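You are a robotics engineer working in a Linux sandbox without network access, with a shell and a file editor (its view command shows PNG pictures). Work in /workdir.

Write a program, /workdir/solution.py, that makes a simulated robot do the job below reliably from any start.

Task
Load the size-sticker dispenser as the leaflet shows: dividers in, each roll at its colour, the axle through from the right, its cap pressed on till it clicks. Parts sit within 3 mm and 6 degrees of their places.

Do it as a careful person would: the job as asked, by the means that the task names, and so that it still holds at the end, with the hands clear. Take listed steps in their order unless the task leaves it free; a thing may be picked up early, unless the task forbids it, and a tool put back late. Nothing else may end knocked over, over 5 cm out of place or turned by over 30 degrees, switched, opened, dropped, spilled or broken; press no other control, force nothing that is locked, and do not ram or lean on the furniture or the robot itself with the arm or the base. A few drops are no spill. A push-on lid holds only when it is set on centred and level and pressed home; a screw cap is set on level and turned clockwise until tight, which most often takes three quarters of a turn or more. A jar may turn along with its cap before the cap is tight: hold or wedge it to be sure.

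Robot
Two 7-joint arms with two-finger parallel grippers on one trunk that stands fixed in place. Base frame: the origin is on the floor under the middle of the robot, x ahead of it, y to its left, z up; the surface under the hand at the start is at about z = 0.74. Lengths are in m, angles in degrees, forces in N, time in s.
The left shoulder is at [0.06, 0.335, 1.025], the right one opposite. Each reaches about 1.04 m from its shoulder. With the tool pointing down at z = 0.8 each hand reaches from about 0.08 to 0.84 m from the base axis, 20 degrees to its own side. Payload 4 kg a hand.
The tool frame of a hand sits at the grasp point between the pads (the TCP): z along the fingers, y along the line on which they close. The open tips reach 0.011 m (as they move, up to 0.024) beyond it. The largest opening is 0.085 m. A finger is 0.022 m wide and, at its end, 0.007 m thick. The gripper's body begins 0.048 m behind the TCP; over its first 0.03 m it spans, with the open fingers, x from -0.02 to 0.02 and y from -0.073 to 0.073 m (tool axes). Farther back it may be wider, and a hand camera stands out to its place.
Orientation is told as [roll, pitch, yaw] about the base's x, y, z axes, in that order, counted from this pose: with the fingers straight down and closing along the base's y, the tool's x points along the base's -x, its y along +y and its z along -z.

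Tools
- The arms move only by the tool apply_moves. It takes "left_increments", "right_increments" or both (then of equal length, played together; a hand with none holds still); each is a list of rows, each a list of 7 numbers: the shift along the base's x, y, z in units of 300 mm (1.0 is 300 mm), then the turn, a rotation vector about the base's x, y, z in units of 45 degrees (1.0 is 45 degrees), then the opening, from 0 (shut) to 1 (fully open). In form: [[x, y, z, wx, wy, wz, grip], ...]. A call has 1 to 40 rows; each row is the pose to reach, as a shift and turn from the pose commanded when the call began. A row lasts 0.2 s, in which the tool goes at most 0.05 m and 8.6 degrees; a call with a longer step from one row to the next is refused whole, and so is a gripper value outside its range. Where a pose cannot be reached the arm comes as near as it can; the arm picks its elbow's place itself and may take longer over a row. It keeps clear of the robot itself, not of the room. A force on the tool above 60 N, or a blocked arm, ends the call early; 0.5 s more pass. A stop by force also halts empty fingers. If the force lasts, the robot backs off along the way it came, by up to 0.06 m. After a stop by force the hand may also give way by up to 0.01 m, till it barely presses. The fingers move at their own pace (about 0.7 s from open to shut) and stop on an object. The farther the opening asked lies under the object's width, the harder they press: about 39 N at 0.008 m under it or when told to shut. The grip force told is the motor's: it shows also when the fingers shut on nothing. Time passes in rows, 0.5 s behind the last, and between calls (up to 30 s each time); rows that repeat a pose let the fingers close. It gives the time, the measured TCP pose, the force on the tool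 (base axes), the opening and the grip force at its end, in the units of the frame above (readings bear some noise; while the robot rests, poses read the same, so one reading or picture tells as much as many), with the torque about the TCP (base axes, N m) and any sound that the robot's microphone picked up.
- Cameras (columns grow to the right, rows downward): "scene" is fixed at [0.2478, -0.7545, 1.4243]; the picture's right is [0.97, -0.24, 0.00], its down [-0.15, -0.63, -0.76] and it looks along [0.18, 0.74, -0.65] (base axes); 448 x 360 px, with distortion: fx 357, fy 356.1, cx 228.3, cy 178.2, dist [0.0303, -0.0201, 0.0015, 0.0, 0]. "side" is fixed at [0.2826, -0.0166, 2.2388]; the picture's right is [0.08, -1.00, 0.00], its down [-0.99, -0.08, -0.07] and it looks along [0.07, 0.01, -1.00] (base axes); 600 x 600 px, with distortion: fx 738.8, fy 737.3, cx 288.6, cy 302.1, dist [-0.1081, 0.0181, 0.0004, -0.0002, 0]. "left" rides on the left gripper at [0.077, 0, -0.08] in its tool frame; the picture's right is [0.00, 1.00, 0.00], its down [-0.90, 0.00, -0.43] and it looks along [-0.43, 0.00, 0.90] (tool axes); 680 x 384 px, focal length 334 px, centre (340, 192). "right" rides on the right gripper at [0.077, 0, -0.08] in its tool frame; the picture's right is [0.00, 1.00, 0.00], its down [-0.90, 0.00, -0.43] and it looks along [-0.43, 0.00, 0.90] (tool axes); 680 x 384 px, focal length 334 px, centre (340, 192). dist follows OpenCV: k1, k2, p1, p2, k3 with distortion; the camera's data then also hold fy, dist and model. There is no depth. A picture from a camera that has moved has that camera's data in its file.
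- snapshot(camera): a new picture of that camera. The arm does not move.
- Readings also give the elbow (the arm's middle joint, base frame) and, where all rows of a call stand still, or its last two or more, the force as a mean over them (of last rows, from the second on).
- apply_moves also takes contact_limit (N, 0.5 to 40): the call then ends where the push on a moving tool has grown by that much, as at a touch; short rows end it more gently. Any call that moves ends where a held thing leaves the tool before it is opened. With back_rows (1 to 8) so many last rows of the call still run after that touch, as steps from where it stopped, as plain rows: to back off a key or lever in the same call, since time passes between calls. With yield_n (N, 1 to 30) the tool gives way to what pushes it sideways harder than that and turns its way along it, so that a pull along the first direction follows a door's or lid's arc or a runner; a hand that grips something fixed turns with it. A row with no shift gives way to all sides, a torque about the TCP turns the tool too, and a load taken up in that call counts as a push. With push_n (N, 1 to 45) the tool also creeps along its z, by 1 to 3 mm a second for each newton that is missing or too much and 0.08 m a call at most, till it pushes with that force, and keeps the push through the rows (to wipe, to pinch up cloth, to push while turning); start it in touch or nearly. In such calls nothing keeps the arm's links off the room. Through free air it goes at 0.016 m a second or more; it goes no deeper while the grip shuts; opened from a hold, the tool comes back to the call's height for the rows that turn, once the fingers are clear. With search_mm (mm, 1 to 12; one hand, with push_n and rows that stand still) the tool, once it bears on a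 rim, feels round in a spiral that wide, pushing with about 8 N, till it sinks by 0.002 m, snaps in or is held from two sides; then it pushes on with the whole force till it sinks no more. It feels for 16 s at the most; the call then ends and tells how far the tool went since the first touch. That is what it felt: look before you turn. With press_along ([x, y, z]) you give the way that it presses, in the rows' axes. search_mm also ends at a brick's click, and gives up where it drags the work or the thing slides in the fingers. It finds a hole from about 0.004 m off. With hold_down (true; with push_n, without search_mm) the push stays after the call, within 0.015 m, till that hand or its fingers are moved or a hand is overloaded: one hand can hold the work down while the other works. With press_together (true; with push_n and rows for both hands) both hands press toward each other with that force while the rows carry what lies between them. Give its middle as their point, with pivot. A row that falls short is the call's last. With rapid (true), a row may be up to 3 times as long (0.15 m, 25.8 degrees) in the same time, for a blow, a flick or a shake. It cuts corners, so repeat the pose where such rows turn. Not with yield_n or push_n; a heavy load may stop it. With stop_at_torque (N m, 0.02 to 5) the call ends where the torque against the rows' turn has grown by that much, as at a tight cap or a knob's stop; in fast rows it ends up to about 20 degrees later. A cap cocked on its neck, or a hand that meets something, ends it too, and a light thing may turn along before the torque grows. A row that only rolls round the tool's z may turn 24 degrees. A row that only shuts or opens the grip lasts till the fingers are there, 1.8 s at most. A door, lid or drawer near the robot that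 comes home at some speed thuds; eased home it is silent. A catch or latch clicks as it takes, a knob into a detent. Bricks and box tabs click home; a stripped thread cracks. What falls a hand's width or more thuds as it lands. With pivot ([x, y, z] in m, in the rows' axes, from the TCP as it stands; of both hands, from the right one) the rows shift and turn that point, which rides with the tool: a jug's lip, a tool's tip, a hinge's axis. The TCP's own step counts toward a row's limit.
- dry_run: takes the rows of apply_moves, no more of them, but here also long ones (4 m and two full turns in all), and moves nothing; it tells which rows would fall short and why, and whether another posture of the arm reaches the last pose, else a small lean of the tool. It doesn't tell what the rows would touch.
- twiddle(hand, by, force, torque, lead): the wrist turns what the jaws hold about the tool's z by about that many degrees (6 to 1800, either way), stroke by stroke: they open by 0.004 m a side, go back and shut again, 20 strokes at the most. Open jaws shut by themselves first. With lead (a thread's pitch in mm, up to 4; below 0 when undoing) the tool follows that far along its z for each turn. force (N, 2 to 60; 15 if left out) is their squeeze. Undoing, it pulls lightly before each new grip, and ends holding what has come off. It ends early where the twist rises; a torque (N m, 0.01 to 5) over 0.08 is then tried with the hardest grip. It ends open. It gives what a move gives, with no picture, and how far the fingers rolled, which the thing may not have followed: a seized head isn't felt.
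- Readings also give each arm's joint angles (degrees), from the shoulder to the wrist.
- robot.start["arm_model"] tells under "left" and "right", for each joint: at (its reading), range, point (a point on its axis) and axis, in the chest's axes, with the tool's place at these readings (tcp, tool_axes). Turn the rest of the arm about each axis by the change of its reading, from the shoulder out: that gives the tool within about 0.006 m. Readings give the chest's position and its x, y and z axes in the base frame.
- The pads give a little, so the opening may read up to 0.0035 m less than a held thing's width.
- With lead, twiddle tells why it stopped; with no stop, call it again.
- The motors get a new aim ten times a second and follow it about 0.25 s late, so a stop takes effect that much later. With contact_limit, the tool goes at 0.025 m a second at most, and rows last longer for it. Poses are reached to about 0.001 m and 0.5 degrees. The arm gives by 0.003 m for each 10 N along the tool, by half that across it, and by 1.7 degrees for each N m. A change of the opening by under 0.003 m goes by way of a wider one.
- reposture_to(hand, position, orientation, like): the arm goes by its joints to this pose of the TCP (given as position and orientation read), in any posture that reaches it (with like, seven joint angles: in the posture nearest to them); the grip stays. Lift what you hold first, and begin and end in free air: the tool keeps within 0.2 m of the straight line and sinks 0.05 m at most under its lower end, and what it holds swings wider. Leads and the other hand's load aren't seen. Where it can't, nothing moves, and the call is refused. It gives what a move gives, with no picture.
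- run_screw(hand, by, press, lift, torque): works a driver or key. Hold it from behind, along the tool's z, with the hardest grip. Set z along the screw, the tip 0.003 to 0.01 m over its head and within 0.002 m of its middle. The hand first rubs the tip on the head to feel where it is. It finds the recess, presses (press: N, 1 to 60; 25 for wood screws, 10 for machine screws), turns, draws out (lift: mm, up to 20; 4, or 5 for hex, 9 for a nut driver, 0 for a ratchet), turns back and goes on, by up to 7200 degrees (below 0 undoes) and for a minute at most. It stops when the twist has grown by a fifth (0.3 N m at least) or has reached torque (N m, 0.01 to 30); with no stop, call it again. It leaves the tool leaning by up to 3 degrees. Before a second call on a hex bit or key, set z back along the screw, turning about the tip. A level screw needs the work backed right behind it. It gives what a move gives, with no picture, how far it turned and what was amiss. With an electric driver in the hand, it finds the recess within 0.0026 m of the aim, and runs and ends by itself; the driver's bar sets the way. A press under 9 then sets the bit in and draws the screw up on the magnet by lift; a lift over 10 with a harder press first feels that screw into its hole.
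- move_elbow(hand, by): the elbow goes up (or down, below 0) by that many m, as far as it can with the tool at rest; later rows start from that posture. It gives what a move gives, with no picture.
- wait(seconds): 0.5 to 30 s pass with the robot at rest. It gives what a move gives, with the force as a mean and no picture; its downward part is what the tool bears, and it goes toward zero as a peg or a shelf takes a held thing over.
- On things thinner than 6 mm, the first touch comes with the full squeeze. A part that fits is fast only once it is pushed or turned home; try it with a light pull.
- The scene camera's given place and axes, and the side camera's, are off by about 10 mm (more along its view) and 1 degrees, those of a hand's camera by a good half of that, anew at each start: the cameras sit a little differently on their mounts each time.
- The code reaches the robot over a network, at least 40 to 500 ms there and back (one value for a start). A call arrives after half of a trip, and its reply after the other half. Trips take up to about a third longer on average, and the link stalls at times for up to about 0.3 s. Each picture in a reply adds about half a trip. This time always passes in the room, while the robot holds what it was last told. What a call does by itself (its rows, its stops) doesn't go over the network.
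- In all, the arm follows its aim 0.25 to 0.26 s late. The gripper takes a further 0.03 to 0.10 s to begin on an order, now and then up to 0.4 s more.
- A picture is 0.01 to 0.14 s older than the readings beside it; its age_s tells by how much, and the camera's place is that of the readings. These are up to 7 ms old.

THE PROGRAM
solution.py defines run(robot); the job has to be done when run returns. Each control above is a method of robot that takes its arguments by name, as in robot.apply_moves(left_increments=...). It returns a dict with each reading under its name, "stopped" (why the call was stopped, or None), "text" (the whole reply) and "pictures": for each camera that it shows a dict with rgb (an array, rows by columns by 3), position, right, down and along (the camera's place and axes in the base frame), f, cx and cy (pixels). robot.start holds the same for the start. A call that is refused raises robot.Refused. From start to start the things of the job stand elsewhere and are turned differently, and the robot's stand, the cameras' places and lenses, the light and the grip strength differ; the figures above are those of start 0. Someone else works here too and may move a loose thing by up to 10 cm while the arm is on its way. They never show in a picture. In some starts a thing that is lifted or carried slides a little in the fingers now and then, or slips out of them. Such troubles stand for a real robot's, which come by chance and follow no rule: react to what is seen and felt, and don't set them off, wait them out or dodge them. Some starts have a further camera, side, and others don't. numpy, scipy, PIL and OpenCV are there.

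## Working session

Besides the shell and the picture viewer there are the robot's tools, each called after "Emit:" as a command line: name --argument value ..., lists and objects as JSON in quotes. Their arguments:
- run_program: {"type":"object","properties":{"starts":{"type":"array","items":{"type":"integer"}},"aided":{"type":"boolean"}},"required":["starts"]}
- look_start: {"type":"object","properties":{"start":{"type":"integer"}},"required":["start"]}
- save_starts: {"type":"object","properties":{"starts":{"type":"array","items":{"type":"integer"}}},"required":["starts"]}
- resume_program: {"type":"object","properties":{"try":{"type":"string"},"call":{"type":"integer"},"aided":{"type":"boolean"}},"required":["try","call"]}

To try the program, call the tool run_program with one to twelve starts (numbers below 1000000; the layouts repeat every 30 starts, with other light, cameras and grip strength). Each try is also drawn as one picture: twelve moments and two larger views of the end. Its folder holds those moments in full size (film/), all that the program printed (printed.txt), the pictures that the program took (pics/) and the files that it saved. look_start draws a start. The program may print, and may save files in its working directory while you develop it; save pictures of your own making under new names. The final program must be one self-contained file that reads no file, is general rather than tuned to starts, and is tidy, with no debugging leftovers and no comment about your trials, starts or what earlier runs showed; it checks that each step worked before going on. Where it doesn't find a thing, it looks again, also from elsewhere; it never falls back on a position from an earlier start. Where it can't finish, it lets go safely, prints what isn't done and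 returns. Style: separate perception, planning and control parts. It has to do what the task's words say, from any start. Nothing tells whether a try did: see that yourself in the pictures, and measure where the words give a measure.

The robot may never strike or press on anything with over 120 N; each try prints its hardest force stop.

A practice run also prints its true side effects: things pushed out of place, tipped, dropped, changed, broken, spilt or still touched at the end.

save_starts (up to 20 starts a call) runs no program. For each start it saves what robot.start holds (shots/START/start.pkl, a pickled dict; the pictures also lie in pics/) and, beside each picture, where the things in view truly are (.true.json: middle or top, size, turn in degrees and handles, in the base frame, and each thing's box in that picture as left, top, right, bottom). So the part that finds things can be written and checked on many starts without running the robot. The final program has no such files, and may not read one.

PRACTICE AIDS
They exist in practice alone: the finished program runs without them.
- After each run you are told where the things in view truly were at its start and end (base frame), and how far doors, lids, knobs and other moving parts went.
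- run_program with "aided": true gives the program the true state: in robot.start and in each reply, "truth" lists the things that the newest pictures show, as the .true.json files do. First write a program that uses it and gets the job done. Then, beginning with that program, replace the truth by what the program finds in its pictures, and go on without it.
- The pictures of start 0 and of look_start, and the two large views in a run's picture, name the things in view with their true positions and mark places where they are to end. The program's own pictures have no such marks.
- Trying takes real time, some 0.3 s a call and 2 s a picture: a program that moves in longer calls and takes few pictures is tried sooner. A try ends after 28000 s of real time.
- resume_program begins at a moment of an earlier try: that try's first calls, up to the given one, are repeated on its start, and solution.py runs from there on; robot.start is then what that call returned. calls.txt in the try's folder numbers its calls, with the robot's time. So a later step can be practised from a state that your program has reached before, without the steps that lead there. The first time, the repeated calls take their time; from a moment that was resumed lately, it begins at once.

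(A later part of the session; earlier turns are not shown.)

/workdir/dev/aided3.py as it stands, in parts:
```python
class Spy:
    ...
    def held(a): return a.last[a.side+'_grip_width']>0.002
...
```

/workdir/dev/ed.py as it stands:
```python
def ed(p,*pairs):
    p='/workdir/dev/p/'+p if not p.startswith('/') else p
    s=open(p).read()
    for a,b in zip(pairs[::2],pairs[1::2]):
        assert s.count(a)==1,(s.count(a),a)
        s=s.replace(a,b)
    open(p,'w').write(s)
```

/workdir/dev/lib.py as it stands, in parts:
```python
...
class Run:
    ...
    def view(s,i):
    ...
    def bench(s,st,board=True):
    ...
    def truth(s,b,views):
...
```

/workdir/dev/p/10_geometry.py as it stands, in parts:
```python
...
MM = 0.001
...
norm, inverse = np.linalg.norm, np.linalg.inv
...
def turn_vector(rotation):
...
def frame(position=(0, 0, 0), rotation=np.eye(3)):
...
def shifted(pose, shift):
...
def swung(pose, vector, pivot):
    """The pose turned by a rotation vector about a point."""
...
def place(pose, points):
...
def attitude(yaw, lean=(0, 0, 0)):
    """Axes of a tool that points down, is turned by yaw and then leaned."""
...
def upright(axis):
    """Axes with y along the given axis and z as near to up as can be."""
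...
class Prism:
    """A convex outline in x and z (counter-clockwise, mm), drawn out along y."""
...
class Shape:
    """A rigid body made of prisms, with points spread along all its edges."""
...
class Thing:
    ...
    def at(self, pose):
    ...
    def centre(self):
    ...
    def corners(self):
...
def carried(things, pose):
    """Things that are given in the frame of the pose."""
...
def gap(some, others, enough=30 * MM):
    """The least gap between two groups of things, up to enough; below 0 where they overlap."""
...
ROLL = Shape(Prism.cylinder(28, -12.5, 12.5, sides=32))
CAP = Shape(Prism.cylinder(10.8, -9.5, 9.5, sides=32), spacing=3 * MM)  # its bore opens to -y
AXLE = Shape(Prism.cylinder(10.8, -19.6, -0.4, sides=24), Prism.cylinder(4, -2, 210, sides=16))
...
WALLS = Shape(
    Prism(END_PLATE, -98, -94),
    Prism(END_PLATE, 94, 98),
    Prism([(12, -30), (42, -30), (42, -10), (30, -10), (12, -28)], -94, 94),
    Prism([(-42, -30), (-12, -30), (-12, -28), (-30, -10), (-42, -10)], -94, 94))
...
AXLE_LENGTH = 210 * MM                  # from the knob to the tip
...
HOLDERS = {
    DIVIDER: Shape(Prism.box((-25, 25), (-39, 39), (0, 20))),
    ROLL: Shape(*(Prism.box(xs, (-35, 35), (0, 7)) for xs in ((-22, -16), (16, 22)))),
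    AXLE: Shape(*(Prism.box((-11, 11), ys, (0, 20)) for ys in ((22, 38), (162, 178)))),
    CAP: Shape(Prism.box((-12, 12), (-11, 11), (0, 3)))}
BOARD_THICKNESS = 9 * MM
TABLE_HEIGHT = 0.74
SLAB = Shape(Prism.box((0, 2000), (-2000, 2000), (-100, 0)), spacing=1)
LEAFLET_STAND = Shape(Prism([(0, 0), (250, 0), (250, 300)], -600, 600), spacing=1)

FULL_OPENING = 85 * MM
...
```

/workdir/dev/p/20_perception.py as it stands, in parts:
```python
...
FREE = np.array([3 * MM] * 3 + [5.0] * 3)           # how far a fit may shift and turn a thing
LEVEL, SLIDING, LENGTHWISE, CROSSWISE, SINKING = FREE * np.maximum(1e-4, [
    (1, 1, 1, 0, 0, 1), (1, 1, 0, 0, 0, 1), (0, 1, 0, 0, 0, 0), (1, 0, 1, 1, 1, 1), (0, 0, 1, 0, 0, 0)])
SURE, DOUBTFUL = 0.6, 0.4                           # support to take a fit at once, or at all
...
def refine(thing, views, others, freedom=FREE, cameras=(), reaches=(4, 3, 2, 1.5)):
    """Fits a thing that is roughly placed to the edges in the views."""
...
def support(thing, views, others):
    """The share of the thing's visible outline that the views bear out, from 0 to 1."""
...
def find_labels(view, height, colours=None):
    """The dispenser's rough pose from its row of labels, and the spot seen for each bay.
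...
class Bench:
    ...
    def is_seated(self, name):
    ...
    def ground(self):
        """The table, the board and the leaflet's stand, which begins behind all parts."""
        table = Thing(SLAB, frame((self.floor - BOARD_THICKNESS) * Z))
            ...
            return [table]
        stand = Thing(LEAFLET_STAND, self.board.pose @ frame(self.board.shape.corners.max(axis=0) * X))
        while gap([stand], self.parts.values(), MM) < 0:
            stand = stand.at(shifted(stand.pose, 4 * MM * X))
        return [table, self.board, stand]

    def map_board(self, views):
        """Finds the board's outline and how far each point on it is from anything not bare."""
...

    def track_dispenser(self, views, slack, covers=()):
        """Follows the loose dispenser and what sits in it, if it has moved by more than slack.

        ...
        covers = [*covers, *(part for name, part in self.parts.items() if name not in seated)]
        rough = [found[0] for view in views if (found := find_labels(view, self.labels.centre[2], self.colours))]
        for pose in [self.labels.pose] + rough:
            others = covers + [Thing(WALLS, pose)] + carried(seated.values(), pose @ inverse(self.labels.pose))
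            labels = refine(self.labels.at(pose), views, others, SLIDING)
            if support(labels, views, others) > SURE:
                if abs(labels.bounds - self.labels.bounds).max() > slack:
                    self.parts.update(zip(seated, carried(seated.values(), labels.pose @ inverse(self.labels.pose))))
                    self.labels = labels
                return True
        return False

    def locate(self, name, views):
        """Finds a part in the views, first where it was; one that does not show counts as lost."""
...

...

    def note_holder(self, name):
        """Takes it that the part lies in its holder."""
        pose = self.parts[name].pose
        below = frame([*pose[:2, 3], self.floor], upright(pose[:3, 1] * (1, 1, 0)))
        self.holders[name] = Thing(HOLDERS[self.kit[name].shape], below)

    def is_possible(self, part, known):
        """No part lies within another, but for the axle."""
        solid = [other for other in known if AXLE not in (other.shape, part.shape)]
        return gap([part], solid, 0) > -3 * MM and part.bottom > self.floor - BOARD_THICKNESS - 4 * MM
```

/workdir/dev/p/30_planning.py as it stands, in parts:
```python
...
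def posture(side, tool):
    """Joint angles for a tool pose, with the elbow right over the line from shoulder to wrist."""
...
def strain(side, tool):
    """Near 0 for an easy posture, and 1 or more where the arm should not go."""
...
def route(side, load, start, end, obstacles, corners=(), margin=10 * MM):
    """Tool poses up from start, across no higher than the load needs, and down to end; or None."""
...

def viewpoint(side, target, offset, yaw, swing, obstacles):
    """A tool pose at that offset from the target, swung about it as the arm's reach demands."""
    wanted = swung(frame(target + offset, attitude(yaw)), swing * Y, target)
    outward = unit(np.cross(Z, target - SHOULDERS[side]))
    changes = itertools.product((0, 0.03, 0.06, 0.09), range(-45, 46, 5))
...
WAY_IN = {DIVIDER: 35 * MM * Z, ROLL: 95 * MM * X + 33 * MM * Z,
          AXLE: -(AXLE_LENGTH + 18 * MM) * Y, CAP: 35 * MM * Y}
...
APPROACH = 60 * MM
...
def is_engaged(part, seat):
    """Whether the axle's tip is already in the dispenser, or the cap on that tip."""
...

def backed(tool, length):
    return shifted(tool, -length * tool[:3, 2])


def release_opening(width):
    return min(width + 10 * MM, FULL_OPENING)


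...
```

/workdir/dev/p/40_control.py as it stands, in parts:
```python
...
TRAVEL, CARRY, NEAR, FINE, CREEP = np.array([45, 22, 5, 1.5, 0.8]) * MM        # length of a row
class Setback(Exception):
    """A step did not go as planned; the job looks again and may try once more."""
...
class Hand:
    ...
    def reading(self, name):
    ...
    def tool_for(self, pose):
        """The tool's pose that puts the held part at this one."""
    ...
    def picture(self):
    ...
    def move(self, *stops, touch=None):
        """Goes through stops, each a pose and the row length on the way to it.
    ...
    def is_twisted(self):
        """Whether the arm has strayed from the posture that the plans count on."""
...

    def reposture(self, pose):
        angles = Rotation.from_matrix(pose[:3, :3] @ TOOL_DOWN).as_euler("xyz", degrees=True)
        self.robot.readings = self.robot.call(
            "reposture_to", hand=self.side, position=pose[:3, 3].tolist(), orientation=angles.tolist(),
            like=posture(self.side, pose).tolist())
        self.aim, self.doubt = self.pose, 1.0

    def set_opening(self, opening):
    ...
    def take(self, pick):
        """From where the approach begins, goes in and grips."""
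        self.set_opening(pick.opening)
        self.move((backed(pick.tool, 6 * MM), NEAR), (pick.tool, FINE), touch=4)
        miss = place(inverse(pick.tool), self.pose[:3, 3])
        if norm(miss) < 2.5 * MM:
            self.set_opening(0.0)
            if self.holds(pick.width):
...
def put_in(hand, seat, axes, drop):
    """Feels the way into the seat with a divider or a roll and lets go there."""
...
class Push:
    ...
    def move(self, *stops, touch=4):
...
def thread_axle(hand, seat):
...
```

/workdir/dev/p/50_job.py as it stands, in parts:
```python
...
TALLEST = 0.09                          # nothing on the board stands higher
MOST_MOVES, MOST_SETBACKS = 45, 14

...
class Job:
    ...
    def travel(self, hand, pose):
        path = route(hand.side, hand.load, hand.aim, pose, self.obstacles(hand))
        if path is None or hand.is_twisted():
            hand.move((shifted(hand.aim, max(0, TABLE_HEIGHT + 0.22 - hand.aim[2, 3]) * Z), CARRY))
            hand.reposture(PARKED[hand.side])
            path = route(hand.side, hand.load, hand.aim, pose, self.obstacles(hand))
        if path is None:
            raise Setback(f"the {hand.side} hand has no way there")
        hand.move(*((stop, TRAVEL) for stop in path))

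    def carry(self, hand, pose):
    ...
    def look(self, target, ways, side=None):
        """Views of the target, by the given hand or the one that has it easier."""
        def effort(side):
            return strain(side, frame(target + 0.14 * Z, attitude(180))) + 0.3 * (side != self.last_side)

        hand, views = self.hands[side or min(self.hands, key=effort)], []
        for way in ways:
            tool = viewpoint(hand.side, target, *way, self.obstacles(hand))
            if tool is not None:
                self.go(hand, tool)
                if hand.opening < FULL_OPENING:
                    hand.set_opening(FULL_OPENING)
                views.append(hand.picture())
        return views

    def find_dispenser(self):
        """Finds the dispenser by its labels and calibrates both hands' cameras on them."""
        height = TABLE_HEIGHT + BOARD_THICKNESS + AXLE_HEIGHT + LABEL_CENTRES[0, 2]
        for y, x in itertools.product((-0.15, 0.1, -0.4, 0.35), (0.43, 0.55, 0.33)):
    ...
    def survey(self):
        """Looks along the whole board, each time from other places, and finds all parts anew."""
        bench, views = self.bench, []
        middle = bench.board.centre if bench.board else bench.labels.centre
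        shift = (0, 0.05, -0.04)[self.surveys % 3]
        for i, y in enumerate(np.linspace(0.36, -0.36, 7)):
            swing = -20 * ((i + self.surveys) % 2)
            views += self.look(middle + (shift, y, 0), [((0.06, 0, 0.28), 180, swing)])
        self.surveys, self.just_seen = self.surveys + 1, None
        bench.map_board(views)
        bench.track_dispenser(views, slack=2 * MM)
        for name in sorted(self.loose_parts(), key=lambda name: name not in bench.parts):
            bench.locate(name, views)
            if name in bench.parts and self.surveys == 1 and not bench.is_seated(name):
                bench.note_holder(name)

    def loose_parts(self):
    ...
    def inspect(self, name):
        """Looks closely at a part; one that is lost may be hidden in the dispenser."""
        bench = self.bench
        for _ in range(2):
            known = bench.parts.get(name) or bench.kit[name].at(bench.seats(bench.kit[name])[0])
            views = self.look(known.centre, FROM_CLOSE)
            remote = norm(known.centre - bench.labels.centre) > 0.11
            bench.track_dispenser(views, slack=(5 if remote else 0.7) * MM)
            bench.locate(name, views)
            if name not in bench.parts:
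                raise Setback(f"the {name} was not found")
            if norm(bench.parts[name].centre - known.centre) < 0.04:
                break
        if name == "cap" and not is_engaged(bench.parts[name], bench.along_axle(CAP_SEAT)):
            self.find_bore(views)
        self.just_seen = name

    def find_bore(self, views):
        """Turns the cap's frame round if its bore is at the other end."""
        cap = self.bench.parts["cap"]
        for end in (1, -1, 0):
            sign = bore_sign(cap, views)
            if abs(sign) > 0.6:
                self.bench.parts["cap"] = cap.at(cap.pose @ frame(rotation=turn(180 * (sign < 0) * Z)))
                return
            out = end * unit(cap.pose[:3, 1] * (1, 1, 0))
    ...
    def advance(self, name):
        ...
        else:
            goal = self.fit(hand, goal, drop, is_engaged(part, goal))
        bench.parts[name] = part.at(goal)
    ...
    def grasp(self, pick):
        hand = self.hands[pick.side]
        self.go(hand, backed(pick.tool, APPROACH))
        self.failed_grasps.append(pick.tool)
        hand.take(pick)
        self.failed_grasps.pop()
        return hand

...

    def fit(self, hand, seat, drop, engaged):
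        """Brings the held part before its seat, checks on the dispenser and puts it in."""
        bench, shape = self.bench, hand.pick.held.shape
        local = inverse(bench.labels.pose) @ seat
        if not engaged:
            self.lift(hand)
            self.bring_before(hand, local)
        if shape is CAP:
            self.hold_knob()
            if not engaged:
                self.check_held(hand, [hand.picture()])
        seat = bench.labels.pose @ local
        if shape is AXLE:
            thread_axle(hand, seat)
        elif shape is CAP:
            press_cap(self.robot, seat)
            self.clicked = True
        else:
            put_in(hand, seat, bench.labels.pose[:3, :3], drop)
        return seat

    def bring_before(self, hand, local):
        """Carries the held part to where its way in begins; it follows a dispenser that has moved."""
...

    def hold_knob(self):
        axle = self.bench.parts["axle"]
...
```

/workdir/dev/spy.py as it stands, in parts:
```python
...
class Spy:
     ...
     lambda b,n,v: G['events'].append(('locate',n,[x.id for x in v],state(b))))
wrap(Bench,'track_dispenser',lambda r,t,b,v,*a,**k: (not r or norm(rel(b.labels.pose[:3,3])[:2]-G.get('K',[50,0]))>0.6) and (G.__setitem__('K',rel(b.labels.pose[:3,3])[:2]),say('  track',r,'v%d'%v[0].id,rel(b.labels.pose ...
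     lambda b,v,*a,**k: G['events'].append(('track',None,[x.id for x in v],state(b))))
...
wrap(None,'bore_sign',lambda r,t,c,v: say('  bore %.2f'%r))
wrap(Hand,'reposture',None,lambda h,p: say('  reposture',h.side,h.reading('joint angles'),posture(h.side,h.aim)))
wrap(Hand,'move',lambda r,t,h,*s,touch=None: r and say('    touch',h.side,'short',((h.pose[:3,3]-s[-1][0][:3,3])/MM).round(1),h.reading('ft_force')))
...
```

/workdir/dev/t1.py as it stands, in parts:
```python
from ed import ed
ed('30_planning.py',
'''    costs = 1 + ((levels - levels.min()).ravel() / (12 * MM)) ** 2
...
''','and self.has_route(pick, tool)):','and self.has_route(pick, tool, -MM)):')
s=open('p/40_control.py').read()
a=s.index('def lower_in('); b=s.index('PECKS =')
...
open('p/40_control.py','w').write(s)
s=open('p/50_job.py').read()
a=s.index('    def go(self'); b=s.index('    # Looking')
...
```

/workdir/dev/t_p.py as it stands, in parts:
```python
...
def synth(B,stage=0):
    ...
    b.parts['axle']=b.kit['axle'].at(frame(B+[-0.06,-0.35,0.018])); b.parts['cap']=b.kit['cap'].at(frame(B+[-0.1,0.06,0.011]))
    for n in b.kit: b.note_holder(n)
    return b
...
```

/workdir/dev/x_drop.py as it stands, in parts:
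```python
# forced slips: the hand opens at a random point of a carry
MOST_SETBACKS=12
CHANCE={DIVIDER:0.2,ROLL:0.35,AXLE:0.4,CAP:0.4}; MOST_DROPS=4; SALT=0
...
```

View /workdir/tmp/a.png

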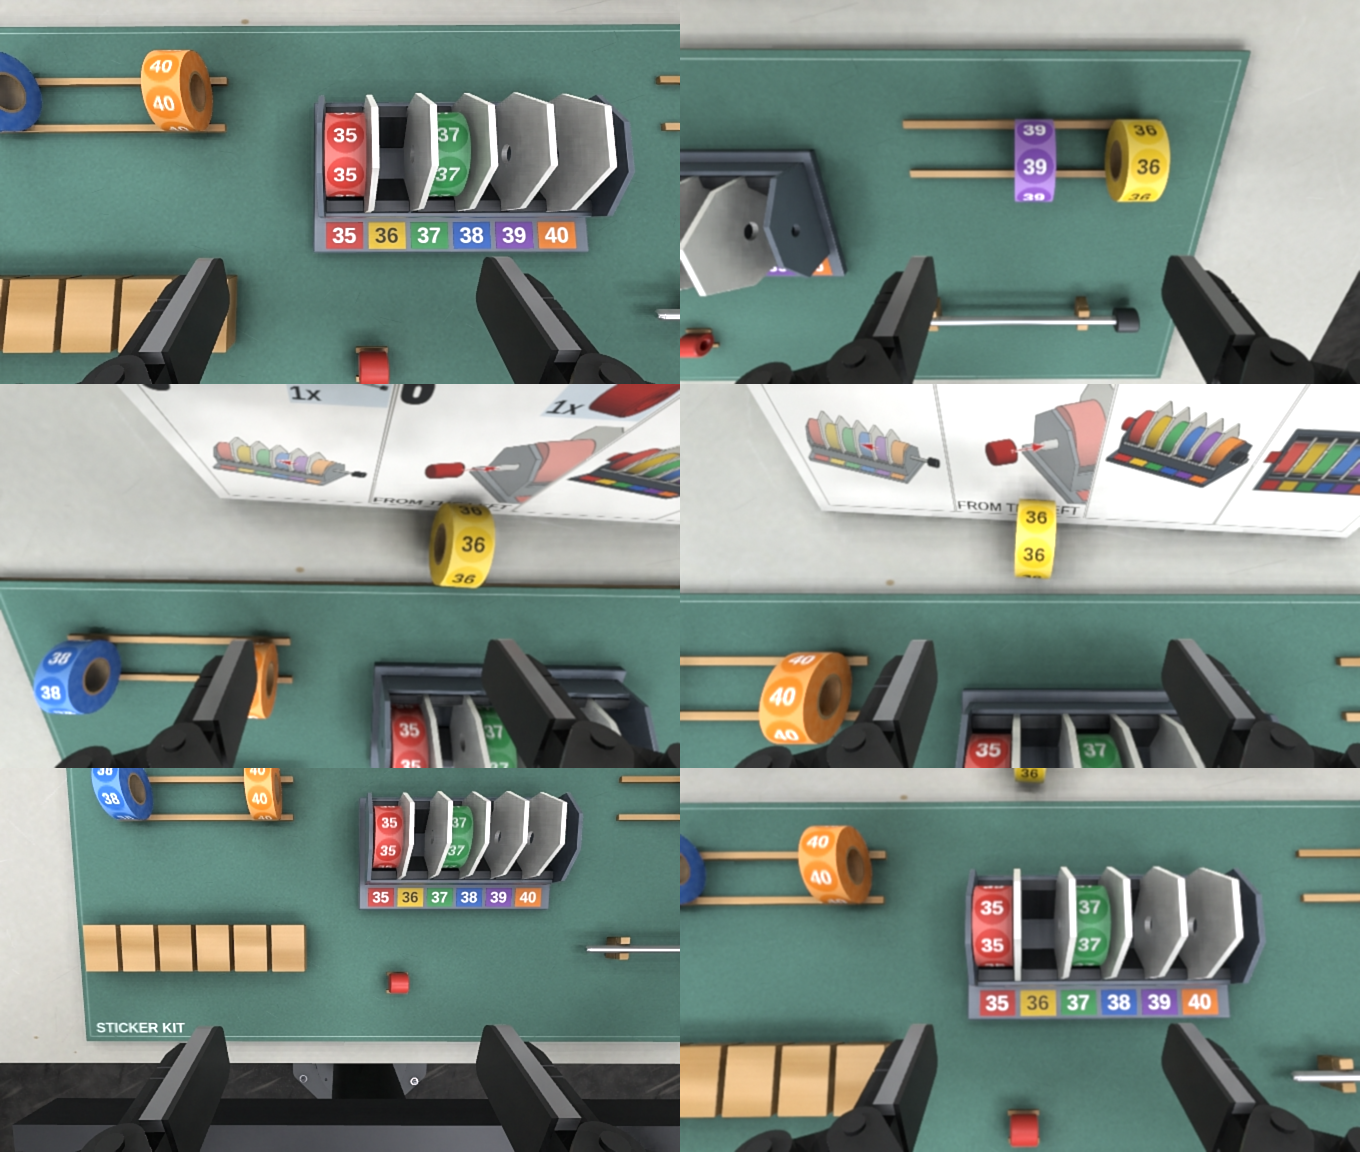

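```bash
cd /workdir/dev && cat > t_h.py <<'E'
from lib import *
SLIP=FREE*np.maximum(1e-4,(0,1,1,0,0,0))
def fh(part,views,others,freedom):
    tries=[part.at(shifted(part.pose,(0,y*MM,-z*MM))) for y in range(-8,9,2) for z in range(0,31,2)]
    best=sorted(tries,key=lambda p:-support(p,views,others))[:3]
    fits=[refine(p,views,others,freedom) for p in best]
    return max(fits,key=lambda p:support(p,views,others))
for d in sorted(glob.glob('/workdir/runs/02[89]_*')):
    r=Run(d.split('/')[-1]); name=None
    for e in r.events:
        if e[0]=='plan': name=e[1]
        if e[0]=='track' and len(e[2])==1 and name and 'roll' in name:
            v=r.view(e[2][0]); tr=[t for t in v.truth if name.split()[0]+' st' in t['name']]
            if not tr: continue
            part=Thing(ROLL,frame(v.tool[:3,3]-[0,0,0.001]),name.split()[0]); t=time.time()
            f=fh(part,[v],[],SLIP); g=refine(f,[v],[],FREE)
            print(d[-12:],name[:3],'true slide',((tr[0]['centre']-part.centre)/MM).round(1),'err',((f.centre-tr[0]['centre'])/MM).round(1),'%.2f'%support(f,[v],[]),'free',((g.centre-tr[0]['centre'])/MM).round(1),'%.2f'%support(g,[v],[]),'%.1fs'%(time.time()-t))
E
timeout 550 python3 t_h.py
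```

```text
s/028_start0 gre true slide [ 0.   0.3 -1.2] err [ 0.  -0.1  0.3] 0.52 free [-0.5 -0.1 -0.1] 0.52 0.3s
s/028_start0 red true slide [ 0.2  0.4 -1.1] err [-0.2  4.2 -7.3] 0.55 free [ 0.8  2.1 -4.7] 0.59 0.3s
s/028_start0 yel true slide [ 0.4  0.5 -1. ] err [-0.4 -0.4  0.3] 0.57 free [-0.3 -0.5  0.7] 0.58 0.3s
s/028_start0 ora true slide [-0.2  0.  -1.6] err [ 0.2 -3.7 -6.2] 0.57 free [ 0.6 -2.2 -5. ] 0.52 0.3s
s/028_start0 pur true slide [-0.4  0.7 -0.8] err [ 0.4 -0.5  0.5] 0.54 free [ 0.6 -0.1  0.4] 0.57 0.3s
s/028_start0 blu true slide [ 0.   0.5 -0.7] err [ 0.   1.5 -3.8] 0.57 free [ 1.4 -0.2 -1.5] 0.55 0.3s
s/028_start1 gre true slide [ 0.2  0.6 -0.5] err [-0.2 -0.5 -0.9] 0.58 free [ 0.1 -0.6 -1.2] 0.51 0.2s
s/028_start1 red true slide [-0.1 -0.7  0.8] err [ 0.1  0.5 -0.8] 0.58 free [0.3 1.8 2.1] 0.46 0.3s
s/028_start1 yel true slide [-0.6  0.7 -0.8] err [ 0.6 -0.9 -0.2] 0.62 free [ 0.4 -0.8 -0.3] 0.62 0.3s
s/028_start1 ora true slide [ 0.6 -0.1  0.5] err [-0.6  0.3 -0.7] 0.59 free [-0.5  0.2 -0.7] 0.60 0.3s
s/028_start1 pur true slide [-0.3  0.4 -0.4] err [ 0.3  0.1 -0.5] 0.58 free [-0.3 -1.8  3.5] 0.43 0.3s
s/028_start1 blu true slide [0.3 0.6 2.2] err [-0.3 -5.3 -9.9] 0.60 free [ 0.1 -3.8 -9.1] 0.57 0.3s
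/028_start12 gre true slide [-0.5  0.8 -1.6] err [0.5 0.  1.3] 0.54 free [0.7 0.1 1.5] 0.54 0.2s
/028_start12 red true slide [-0.1 -0.3 -0.6] err [  0.1  -5.3 -10.4] 0.57 free [ 0.1 -3.6 -9.4] 0.55 0.2s
/028_start12 yel true slide [ 0.7  0.  -2.3] err [ -0.7   6.7 -12.4] 0.57 free [ -1.4   5.1 -11.3] 0.60 0.2s
/028_start12 ora true slide [ 0.3  0.4 -1.5] err [-0.3  0.1  0.5] 0.58 free [-0.6  0.2  0.9] 0.56 0.2s
/028_start12 pur true slide [-0.2  0.  -1.1] err [0.2 0.5 0.4] 0.56 free [ 0.4 -2.   6.9] 0.47 0.2s
/028_start12 blu true slide [-0.2 -0.8 -1.8] err [  0.2  -6.3 -10.4] 0.63 free [ 0.4 -3.4 -7. ] 0.50 0.2s
/028_start14 gre true slide [-0.1 -0.8 -1.9] err [ 0.1  0.1 -1.8] 0.55 free [ 0.3  0.4 -1.4] 0.46 0.2s
/028_start14 red true slide [-0.2 -0.9 -0.7] err [ 0.2  0.7 -1.5] 0.54 free [ 0.8 -0.3  0.5] 0.58 0.2s
/028_start14 yel true slide [ 0.4  0.4 -1.3] err [-0.4  0.7  0.7] 0.60 free [-0.2  0.6  0.6] 0.58 0.2s
/028_start14 ora true slide [-0.3  0.1 -0.7] err [ 0.3  0.2 -0.1] 0.54 free [ 0.9 -0.6  0.9] 0.58 0.2s
/028_start14 pur true slide [-0.1  0.7 -0.7] err [ 0.1  0.6 -0.4] 0.56 free [ 0.4  0.5 -0.5] 0.56 0.3s
/028_start14 blu true slide [ 0.2 -0.2 -0.1] err [-0.2  5.8 -9.8] 0.53 free [ 1.3  2.1 -5. ] 0.47 0.3s
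029_start121 gre true slide [ 0.2  0.  -0.5] err [-0.2  4.3 -8.3] 0.53 free [-1.4  2.3 -8. ] 0.59 0.3s
029_start121 red true slide [ 0.6 -0.6 -1.6] err [-0.6 -4.2 -7.6] 0.58 free [-0.8 -3.2 -8.1] 0.59 0.3s
029_start121 yel true slide [-0.5  0.7 -0.8] err [ 0.5 -0.3 -1.4] 0.54 free [ 0.7 -1.8  1.6] 0.52 0.3s
029_start121 ora true slide [ 0.3  0.2 -0.9] err [-0.3  0.9  0.6] 0.55 free [-0.4  1.2  1.3] 0.55 0.3s
029_start121 pur true slide [-0.1  0.   0.6] err [ 0.1  0.6 -2.5] 0.53 free [ 0.4  1.  -3.3] 0.53 0.3s
029_start121 blu true slide [0.  0.2 0.3] err [ 0.  -4.1 -7.3] 0.62 free [ 0.3 -2.5 -6.1] 0.52 0.3s
029_start129 gre true slide [ 0.2 -0.7 -7.7] err [-0.2  0.2  1.6] 0.59 free [-0.3  0.1  1.6] 0.59 0.3s
029_start129 red true slide [-0.4  0.5 -0.3] err [ 0.4 -5.  -6.9] 0.63 free [ 0.7 -3.6 -5.8] 0.50 0.3s
029_start129 yel true slide [ 0.  -0.7 -0.8] err [ 0.   1.7 -2.4] 0.57 free [ 0.5  1.7 -3.5] 0.48 0.3s
029_start129 ora true slide [-0.3 -0.6 -1.2] err [0.3 0.6 1. ] 0.55 free [0.3 0.4 1.2] 0.55 0.3s
029_start129 pur true slide [  0.2  -7.  -26.7] err [-0.2  0.1  1.1] 0.72 free [-0.5  0.2  1.2] 0.74 0.3s
029_start129 blu true slide [ 0.2  0.6 -1.5] err [-0.2  4.7 -7.3] 0.54 free [-0.3  1.8 -3.6] 0.46 0.2s
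029_start129 pur true slide [ 0.2 -0.2 -0.6] err [-0.2 -6.  -8. ] 0.54 free [ 0.1 -3.6 -5.8] 0.52 0.3s
029_start134 gre true slide [-0.4 -0.6 -9.1] err [ 0.4 -0.8 -0.6] 0.64 free [ 0.2 -0.7 -0.7] 0.61 0.3s
029_start134 red true slide [ -0.4   1.8 -11.2] err [ 0.4 -1.3  0.1] 0.67 free [ 1.  -1.7  0.4] 0.71 0.3s
029_start134 yel true slide [-0.1  1.3 -0.8] err [ 0.1  0.4 -0.1] 0.60 free [ 0.3  0.3 -0.6] 0.60 0.3s
029_start134 yel true slide [-0.3  0.9 -0.7] err [ 0.3 -0.5  0.4] 0.57 free [-0.  -0.4 -0.1] 0.58 0.3s
029_start134 pur true slide [ 0.4  1.6 -0.5] err [-0.4  0.7  0.1] 0.56 free [-0.1  0.4 -0.2] 0.56 0.3s
029_start134 blu true slide [0.5 0.8 0.5] err [-0.5 -2.3  1.5] 0.50 free [ 0.1 -1.2 -0.2] 0.60 0.3s
029_start143 gre true slide [-0.3  0.1 -2.6] err [0.3 0.6 1.1] 0.58 free [0.4 0.8 1.1] 0.58 0.3s
029_start143 red true slide [ 0.2 -0.6 -1.7] err [-0.2 -0.8  0.8] 0.60 free [-0.4 -0.7  0.7] 0.60 0.2s
029_start143 yel true slide [ 0.   0.6 -1.3] err [ 0.  -2.3 -3.9] 0.50 free [-0.  -0.2  1.1] 0.55 0.2s
029_start143 ora true slide [-0.4  1.3 -1.3] err [0.4 0.2 0.8] 0.58 free [0.4 0.2 0.8] 0.56 0.2s
029_start143 pur true slide [ 0.  -0.4 -0.2] err [ -0.   -4.9 -10.9] 0.57 free [ 0.8 -2.3 -7.2] 0.51 0.2s
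029_start143 blu true slide [-0.3 -0.5 -1.5] err [ 0.3 -0.3  0.2] 0.62 free [ 0.1 -0.4  0.3] 0.60 0.2s
```

```bash
cd /workdir/dev && mkdir -p old && cp -r p old/p029 && python3 - <<'E'
from ed import ed
ed('10_geometry.py','LEAFLET_STAND = Shape(Prism([(0, 0), (250, 0), (250, 300)], -600, 600), spacing=1)',
 'LEAFLET_STAND = Shape(Prism([(0, 0), (250, 0), (250, 300), (150, 300)], -300, 300), spacing=1)')
ed('20_perception.py','''        """The table, the board and the leaflet's stand, which begins behind all parts."""''',
'''        """The table, the board and the leaflet's stand, which begins a little behind the board."""''',
'''        stand = Thing(LEAFLET_STAND, self.board.pose @ frame(self.board.shape.corners.max(axis=0) * X))
        while gap([stand], self.parts.values(), MM) < 0:
            stand = stand.at(shifted(stand.pose, 4 * MM * X))
        return [table, self.board, stand]
''','''        for behind in np.arange(10, 100, 2) * MM:
            stand = Thing(LEAFLET_STAND, self.board.pose @ frame((self.board.shape.corners.max(axis=0) + behind) * X))
            if gap([stand], self.parts.values(), 0) > -2 * MM:
                break
        return [table, self.board, stand]
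''',
'''        rough = [found[0] for view in views if (found := find_labels(view, self.labels.centre[2], self.colours))]
        for pose in [self.labels.pose] + rough:
            others = covers + [Thing(WALLS, pose)] + carried(seated.values(), pose @ inverse(self.labels.pose))
            labels = refine(self.labels.at(pose), views, others, SLIDING)
            if support(labels, views, others) > SURE:
                if abs(labels.bounds - self.labels.bounds).max() > slack:
                    self.parts.update(zip(seated, carried(seated.values(), labels.pose @ inverse(self.labels.pose))))
                    self.labels = labels
                return True
        return False
''','''        rough = [found[0] for view in views if (found := find_labels(view, self.labels.centre[2], self.colours))]
        for pose in [self.labels.pose] + rough if rough else []:
            others = covers + [Thing(WALLS, pose)] + carried(seated.values(), pose @ inverse(self.labels.pose))
            labels = refine(self.labels.at(pose), views, others, SLIDING)
            if support(labels, views, others) > SURE:
                if abs(labels.bounds - self.labels.bounds).max() > slack:
                    self.parts.update(zip(seated, carried(seated.values(), labels.pose @ inverse(self.labels.pose))))
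                    self.labels = labels
                return True
        return False
''',
'''        """No part lies within another, but for the axle."""
        solid = [other for other in known if AXLE not in (other.shape, part.shape)]
        return gap([part], solid, 0) > -3 * MM and part.bottom > self.floor - BOARD_THICKNESS - 4 * MM
''','''        """A part is on the board or lies on the table close by, and not within another part."""
        solid = [other for other in known if AXLE not in (other.shape, part.shape)]
        beyond = abs(place(inverse(self.board.pose), part.centre)) - self.board.shape.corners.max(axis=0)
        height = part.bottom - self.floor + BOARD_THICKNESS
        return (beyond[1] < 60 * MM and -4 * MM < height < (0.1 if beyond[:2].max() < 20 * MM else 5 * MM)
                and gap([part], solid, 0) > -3 * MM)
''')
ed('30_planning.py','''def viewpoint(side, target, offset, yaw, swing, obstacles):
    """A tool pose at that offset from the target, swung about it as the arm's reach demands."""
    wanted = swung(frame(target + offset, attitude(yaw)), swing * Y, target)
''','''def aimed_at(target, offset, yaw, swing):
    return swung(frame(target + offset, attitude(yaw)), swing * Y, target)


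def viewpoint(side, target, wanted, obstacles):
    """The wanted tool pose, drawn back and swung about the target as room and reach demand."""
''')
ed('40_control.py','''        self.move((backed(pick.tool, 6 * MM), NEAR), (pick.tool, FINE), touch=4)
        miss = place(inverse(pick.tool), self.pose[:3, 3])
        if norm(miss) < 2.5 * MM:
''','''        touched = self.move((backed(pick.tool, 6 * MM), NEAR), (pick.tool, FINE), touch=4)
        miss = place(inverse(pick.tool), self.pose[:3, 3])
        if norm(miss) < (2.5 if touched else 5) * MM:
''',
'''    def reposture(self, pose):
        angles =''','''    def reposture(self, pose):
        """Rises, and goes by the joints to a height over the pose at which nothing is in the way."""
        with contextlib.suppress(Setback):
            self.move((aloft(self.aim), CARRY))
        pose = aloft(pose)
        angles =''')
ed('30_planning.py','''def backed(tool, length):
    return shifted(tool, -length * tool[:3, 2])
''','''def backed(tool, length):
    return shifted(tool, -length * tool[:3, 2])


def aloft(tool):
    return shifted(tool, max(0, TABLE_HEIGHT + 0.22 - tool[2, 3]) * Z)
''')
ed('50_job.py','''        path = route(hand.side, hand.load, hand.aim, pose, self.obstacles(hand))
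        if path is None or hand.is_twisted():
            hand.move((shifted(hand.aim, max(0, TABLE_HEIGHT + 0.22 - hand.aim[2, 3]) * Z), CARRY))
            hand.reposture(PARKED[hand.side])
            path = route(hand.side, hand.load, hand.aim, pose, self.obstacles(hand))
        if path is None:
            raise Setback(f"the {hand.side} hand has no way there")
        hand.move(*((stop, TRAVEL) for stop in path))
''','''        if hand.is_twisted():
            hand.reposture(PARKED[hand.side])
        path = route(hand.side, hand.load, hand.aim, pose, self.obstacles(hand))
        if path is None:
            hand.reposture(pose)
        hand.move(*((stop, TRAVEL) for stop in path or [pose]))
''',
'''        def effort(side):
            return strain(side, frame(target + 0.14 * Z, attitude(180))) + 0.3 * (side != self.last_side)

        hand, views = self.hands[side or min(self.hands, key=effort)], []
        for way in ways:
            tool = viewpoint(hand.side, target, *way, self.obstacles(hand))
            if tool is not None:
                self.go(hand, tool)
                if hand.opening < FULL_OPENING:
                    hand.set_opening(FULL_OPENING)
                views.append(hand.picture())
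        return views
''','''        def effort(side):
            return np.mean([strain(side, pose) for pose in poses]) + 0.2 * (side != self.last_side)

        poses, views = [aimed_at(target, *way) for way in ways], []
        hand = self.hands[side or min(self.hands, key=effort)]
        self.make_way_for(hand)
        for pose in poses:
            tool = viewpoint(hand.side, target, pose, self.obstacles(hand))
            if tool is not None:
                with contextlib.suppress(Setback):
                    self.travel(hand, tool)
                    if hand.opening < FULL_OPENING:
                        hand.set_opening(FULL_OPENING)
                    views.append(hand.picture())
        return views
''',
'''        bench, views = self.bench, []
        middle = bench.board.centre if bench.board else bench.labels.centre
        shift = (0, 0.05, -0.04)[self.surveys % 3]
        for i, y in enumerate(np.linspace(0.36, -0.36, 7)):
            swing = -20 * ((i + self.surveys) % 2)
            views += self.look(middle + (shift, y, 0), [((0.06, 0, 0.28), 180, swing)])
        self.surveys, self.just_seen = self.surveys + 1, None
        bench.map_board(views)
        bench.track_dispenser(views, slack=2 * MM)
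        for name in sorted(self.loose_parts(), key=lambda name: name not in bench.parts):
            bench.locate(name, views)
            if name in bench.parts and self.surveys == 1 and not bench.is_seated(name):
                bench.note_holder(name)
''','''        bench = self.bench
        self.surveys, self.just_seen = self.surveys + 1, None
        views = self.sweep(x=(0.04, 0, 0.07, -0.02)[self.surveys % 4], swing=0, ys=np.linspace(0.36, -0.36, 7))
        bench.map_board(views)
        bench.track_dispenser(views, slack=2 * MM)
        for name in sorted(self.loose_parts(), key=lambda name: name not in bench.parts):
            bench.locate(name, views)
        if lost := [name for name in self.loose_parts() if name not in bench.parts]:
            views += self.sweep(x=0.15, swing=-20, ys=np.linspace(-0.36, 0.36, 7))
            for name in lost:
                bench.locate(name, views)
        if not bench.holders:
            bench.note_holders()

    def sweep(self, x, swing, ys):
        """A row of views along the board, every other one leaning farther."""
        middle = self.bench.board.centre if self.bench.board else self.bench.labels.centre
        views = [view for i, y in enumerate(ys, self.surveys) for view in
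                 self.look(middle + (x, y, 0), [((0.06, 0, 0.28), 180, swing - 20 * (i % 2))])]
        if not views:
            raise Setback("the hands cannot get to see the board")
        return views
''',
'''        self.go(hand, backed(pick.tool, APPROACH))
        self.failed_grasps.append(pick.tool)
        hand.take(pick)
''','''        self.failed_grasps.append(pick.tool)
        self.go(hand, backed(pick.tool, APPROACH))
        hand.take(pick)
''',
'MOST_MOVES, MOST_SETBACKS = 45, 14','MOST_MOVES, MOST_SETBACKS = 50, 20')
ed('20_perception.py','''    def note_holder(self, name):
        """Takes it that the part lies in its holder."""
        pose = self.parts[name].pose
        below = frame([*pose[:2, 3], self.floor], upright(pose[:3, 1] * (1, 1, 0)))
        self.holders[name] = Thing(HOLDERS[self.kit[name].shape], below)
''','''    def note_holders(self):
        """Takes it that the parts outside the dispenser lie in their holders."""
        for name, part in self.parts.items():
            if not self.is_seated(name):
                below = frame([*part.pose[:2, 3], self.floor], upright(part.pose[:3, 1] * (1, 1, 0)))
                self.holders[name] = Thing(HOLDERS[part.shape], below)
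''')
ed('/workdir/dev/t_p.py',"for n in b.kit: b.note_holder(n)","b.note_holders()")
ed('/workdir/dev/spy.py',"wrap(Hand,'reposture',None,lambda h,p: say('  reposture',h.side,h.reading('joint angles'),posture(h.side,h.aim)))","wrap(Hand,'reposture',None,lambda h,p: say('  reposture',h.side,'twisted' if h.is_twisted() else 'NO ROUTE !',h.reading('joint angles'),posture(h.side,h.aim),p[:3,3]))")
E
cat > t_l.py <<'E'
# replays the tracking and survey steps of a run with the current perception
from lib import *
for name in sys.argv[1:]:
    r=Run(name); n=0
    for e in r.events:
        if e[0]=='track':
            b=r.bench(e[3],board=False); vs=[r.view(i) for i in e[2]]; ok=b.track_dispenser(vs,0)
            print(name[-3:],e[2][0],len(vs),ok and ((b.labels.pose[:2,3]-r.B[:2]-[.05,0])/MM).round(1),ok and turn_vector(b.labels.pose[:3,:3])[2].round(2),end=' | ' if (n:=n+1)%4 else '\n')
    print()
E
python3 t_l.py 028_start14 028_start0 028_start12 | cut -c1-200
```

```text
t14 13 7 [-0.4 -0.7] -0.21 | t14 20 3 [-0.1  0.3] 0.01 | t14 23 1 False False | t14 24 3 [-0.2  0.1] 0.07
t14 27 3 [0.2 0.2] 0.03 | t14 30 1 False False | t14 31 3 [0.1 0.2] 0.16 | t14 34 3 [0.2 0.1] -0.04
t14 37 1 False False | t14 38 3 [0.2 0.1] 0.05 | t14 41 3 False False | t14 44 1 False False
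t14 45 3 [-0.2 -0.2] -0.02 | t14 48 3 False False | t14 51 1 False False | t14 52 3 [-0.1 -0.4] -0.23
t14 55 3 False False | t14 58 1 False False | t14 59 3 [ 0.1 -0.4] -0.07 | t14 62 3 False False
t14 65 1 False False | t14 66 3 [-0.2 -0.3] -0.2 | t14 69 3 False False | t14 72 1 False False
t14 73 3 [-0.  -0.1] 0.01 | t14 76 3 [-0.5 -0.6] -0.04 | t14 79 1 False False | t14 80 3 [ 0.4 -0.4] -0.13
t14 83 2 [-0.3 -0.2] 0.04 | t14 85 1 False False | t14 86 3 [-0.1  0.4] 0.03 | t14 89 3 False False
t14 92 1 False False | t14 93 3 [ 0.1 -0.4] -0.1 | t14 96 3 False False | t14 99 2 False False
t14 101 3 [-0.1 -0.1] 0.04 | t14 104 3 [0.  0.4] -0.04 | t14 108 1 False False | t14 110 2 [ 0.6 -0.3] 0.07

rt0 13 7 [ 0.4 -0.2] -0.09 | rt0 20 3 [0.4 0.1] 0.09 | rt0 23 1 False False | rt0 24 3 [-0.   0.1] 0.08
rt0 27 3 [ 0.3 -0.1] 0.02 | rt0 30 1 False False | rt0 31 3 [-0.2  0. ] 0.01 | rt0 34 3 [ 0.4 -0.1] -0.03
rt0 37 1 False False | rt0 38 3 [ 0.2 -0.1] 0.07 | rt0 41 3 [ 0.4 -0.3] 0.09 | rt0 44 1 False False
rt0 45 3 [-0. -0.] -0.04 | rt0 48 3 False False | rt0 51 1 False False | rt0 52 3 [ 0.2 -0.1] 0.04
rt0 55 3 [-0.4 -0. ] -0.09 | rt0 58 1 False False | rt0 59 3 [-0.3  0.3] 0.03 | rt0 62 3 False False
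rt0 65 1 False False | rt0 66 3 [-0.  -0.1] 0.05 | rt0 69 3 False False | rt0 72 1 False False
rt0 73 3 [-0.1  0.1] -0.03 | rt0 76 3 [0.1 0.7] 0.01 | rt0 79 1 False False | rt0 80 3 [-0.1  0.1] 0.02
rt0 83 3 [-0.2 -0.2] -0.02 | rt0 86 1 False False | rt0 87 3 [-0.1 -0.1] 0.07 | rt0 90 3 False False
rt0 93 1 False False | rt0 94 3 [-0.1 -0.1] 0.03 | rt0 97 3 False False | rt0 100 2 False False
rt0 102 3 [-0.3 -0.1] 0.13 | rt0 105 3 [ 0.1 -0.1] 0.05 | rt0 109 1 False False | rt0 111 2 [0.1 0. ] -0.07

t12 13 7 [-0.1 -0.3] -0.01 | t12 20 3 [0.2 0. ] 0.03 | t12 23 1 False False | t12 24 3 [ 0.1 -0. ] -0.04
t12 27 3 [ 0.2 -0.1] 0.05 | t12 30 1 False False | t12 31 3 [0.  0.1] 0.04 | t12 34 3 [ 0.2 -0.1] 0.05
t12 37 1 False False | t12 38 3 [0.1 0.3] 0.04 | t12 41 3 [0.5 0.1] 0.22 | t12 44 1 False False
t12 45 3 [0.2 0.4] 0.09 | t12 48 3 False False | t12 51 1 False False | t12 52 3 [ 0.1 -0.2] -0.09
t12 55 3 [ 0.1 -0.5] 0.02 | t12 58 1 False False | t12 59 3 [-0.1  0.1] -0.01 | t12 62 3 False False
t12 65 1 False False | t12 66 3 [0.1 0.2] 0.05 | t12 69 3 False False | t12 72 1 False False
t12 73 3 [0.  0.1] -0.0 | t12 76 3 False False | t12 79 1 False False | t12 80 3 [0.2 0. ] 0.05
t12 83 3 False False | t12 86 1 False False | t12 87 3 [-0.1  0. ] -0.02 | t12 90 3 False False
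t12 93 1 False False | t12 94 3 [0.1 0.1] 0.05 | t12 97 3 False False | t12 100 2 False False
t12 102 3 [-0.3  0.5] 0.01 | t12 105 3 [0.2 0.4] 0.05 | t12 109 1 False False | t12 111 3 [0.1 0.8] 0.03
```

```bash
cd /workdir/dev && python3 - <<'E'
from ed import ed
s=open('p/20_perception.py').read()
a=s.index('    def track_dispenser'); b=s.index('    def locate(')
s=s[:a]+'''    def track_dispenser(self, views, slack):
        """Follows the loose dispenser and what sits in it, if its labels show a move of more than slack."""
        seated = [name for name in self.parts if self.is_seated(name)]
        height = self.labels.centre[2]
        rough = [found[0] for view in views if (found := find_labels(view, height, self.colours))]

        def parts_with(pose):
            change = pose @ inverse(self.labels.pose)
            return {name: part.at(change @ part.pose) if name in seated else part
                    for name, part in self.parts.items()}

        for pose in rough and [self.labels.pose, *rough]:
            covers = [Thing(WALLS, pose), *parts_with(pose).values()]
            labels = refine(self.labels.at(pose), views, covers, SLIDING)
            if support(labels, views, covers) > SURE:
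                if abs(labels.bounds - self.labels.bounds).max() > slack:
                    self.parts, self.labels = parts_with(labels.pose), labels
                return

'''+s[b:]
open('p/20_perception.py','w').write(s)
s=open('p/50_job.py').read()
a=s.index('    def fit(self'); b=s.index('    def hold_knob(')
s=s[:a]+'''    def fit(self, hand, seat, drop, engaged):
        """Brings the held part to where its way in begins, unless it is past that, and puts it in."""
        shape, axes = hand.pick.held.shape, self.bench.labels.pose[:3, :3]
        start = shifted(seat, axes @ WAY_IN[shape])
        if not engaged:
            self.lift(hand)
            self.go(hand, hand.tool_for(start))
        if shape is AXLE:
            if not engaged:
                self.check_held(hand, self.look(place(start, AXLE_LENGTH * Y), BESIDE_THE_AXLE, "left"))
                self.make_way_for(hand)
            thread_axle(hand, seat)
        elif shape is CAP:
            self.hold_knob()
            if not engaged:
                self.check_held(hand, [hand.picture()])
            press_cap(self.robot, seat)
            self.clicked = True
        else:
            put_in(hand, seat, axes, drop)

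'''+s[b:]
open('p/50_job.py','w').write(s)
ed('50_job.py','goal = self.fit(hand, goal, drop, is_engaged(part, goal))','self.fit(hand, goal, drop, is_engaged(part, goal))',
 'slack=(5 if remote else 0.7) * MM','slack=(3 if remote else 0.7) * MM')
ed('/workdir/dev/spy.py',"(not r or norm(rel(b.labels.pose[:3,3])[:2]-G.get('K',[50,0]))>0.6)","(norm(rel(b.labels.pose[:3,3])[:2]-G.get('K',[50,0]))>0.6)","say('  track',r,","say('  track True',")
E
sed -i 's/MOST_SETBACKS=12/MOST_SETBACKS=11/' x_drop.py; ./mk.sh spy.py x_drop.py; cat > t_l.py <<'E'
# replays the locate steps of a run with the current perception
from lib import *
r=Run(sys.argv[1]); want=sys.argv[2]; ids=[int(x) for x in sys.argv[3:]]
for e in r.events:
    if e[0]=='locate' and want in e[1] and (not ids or e[2][0] in ids):
        b=r.bench(e[3]); vs=[r.view(i) for i in e[2]]; t=time.time(); b.track_dispenser(vs,0.002); v=b.locate(e[1],vs)
        print(e[1],e[2][0],len(vs),'%.2f'%v,r.truth(b.parts[e[1]],vs) if e[1] in b.parts else 'LOST','%.1fs'%(time.time()-t))
E
python3 t_l.py 029_start143 cap 40 50; python3 t_l.py 029_start134 yellow 93 113 156
```

```text
1836 ../solution.py
cap 40 7 0.40 LOST 4.6s
cap 50 7 0.41 at [-101.3   56.4    9.7] tilt 87.0 | err [-0.3 -0.4 -0.7] true tilt 89.0 10.1s
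yellow roll 93 7 0.40 LOST 3.8s
yellow roll 113 3 0.87 at [208.4  51.8  18.5] tilt 90.4 | err [ 0.4 -0.3 -0.5] true tilt 90.0 0.3s
yellow roll 156 7 0.40 LOST 3.5s
```

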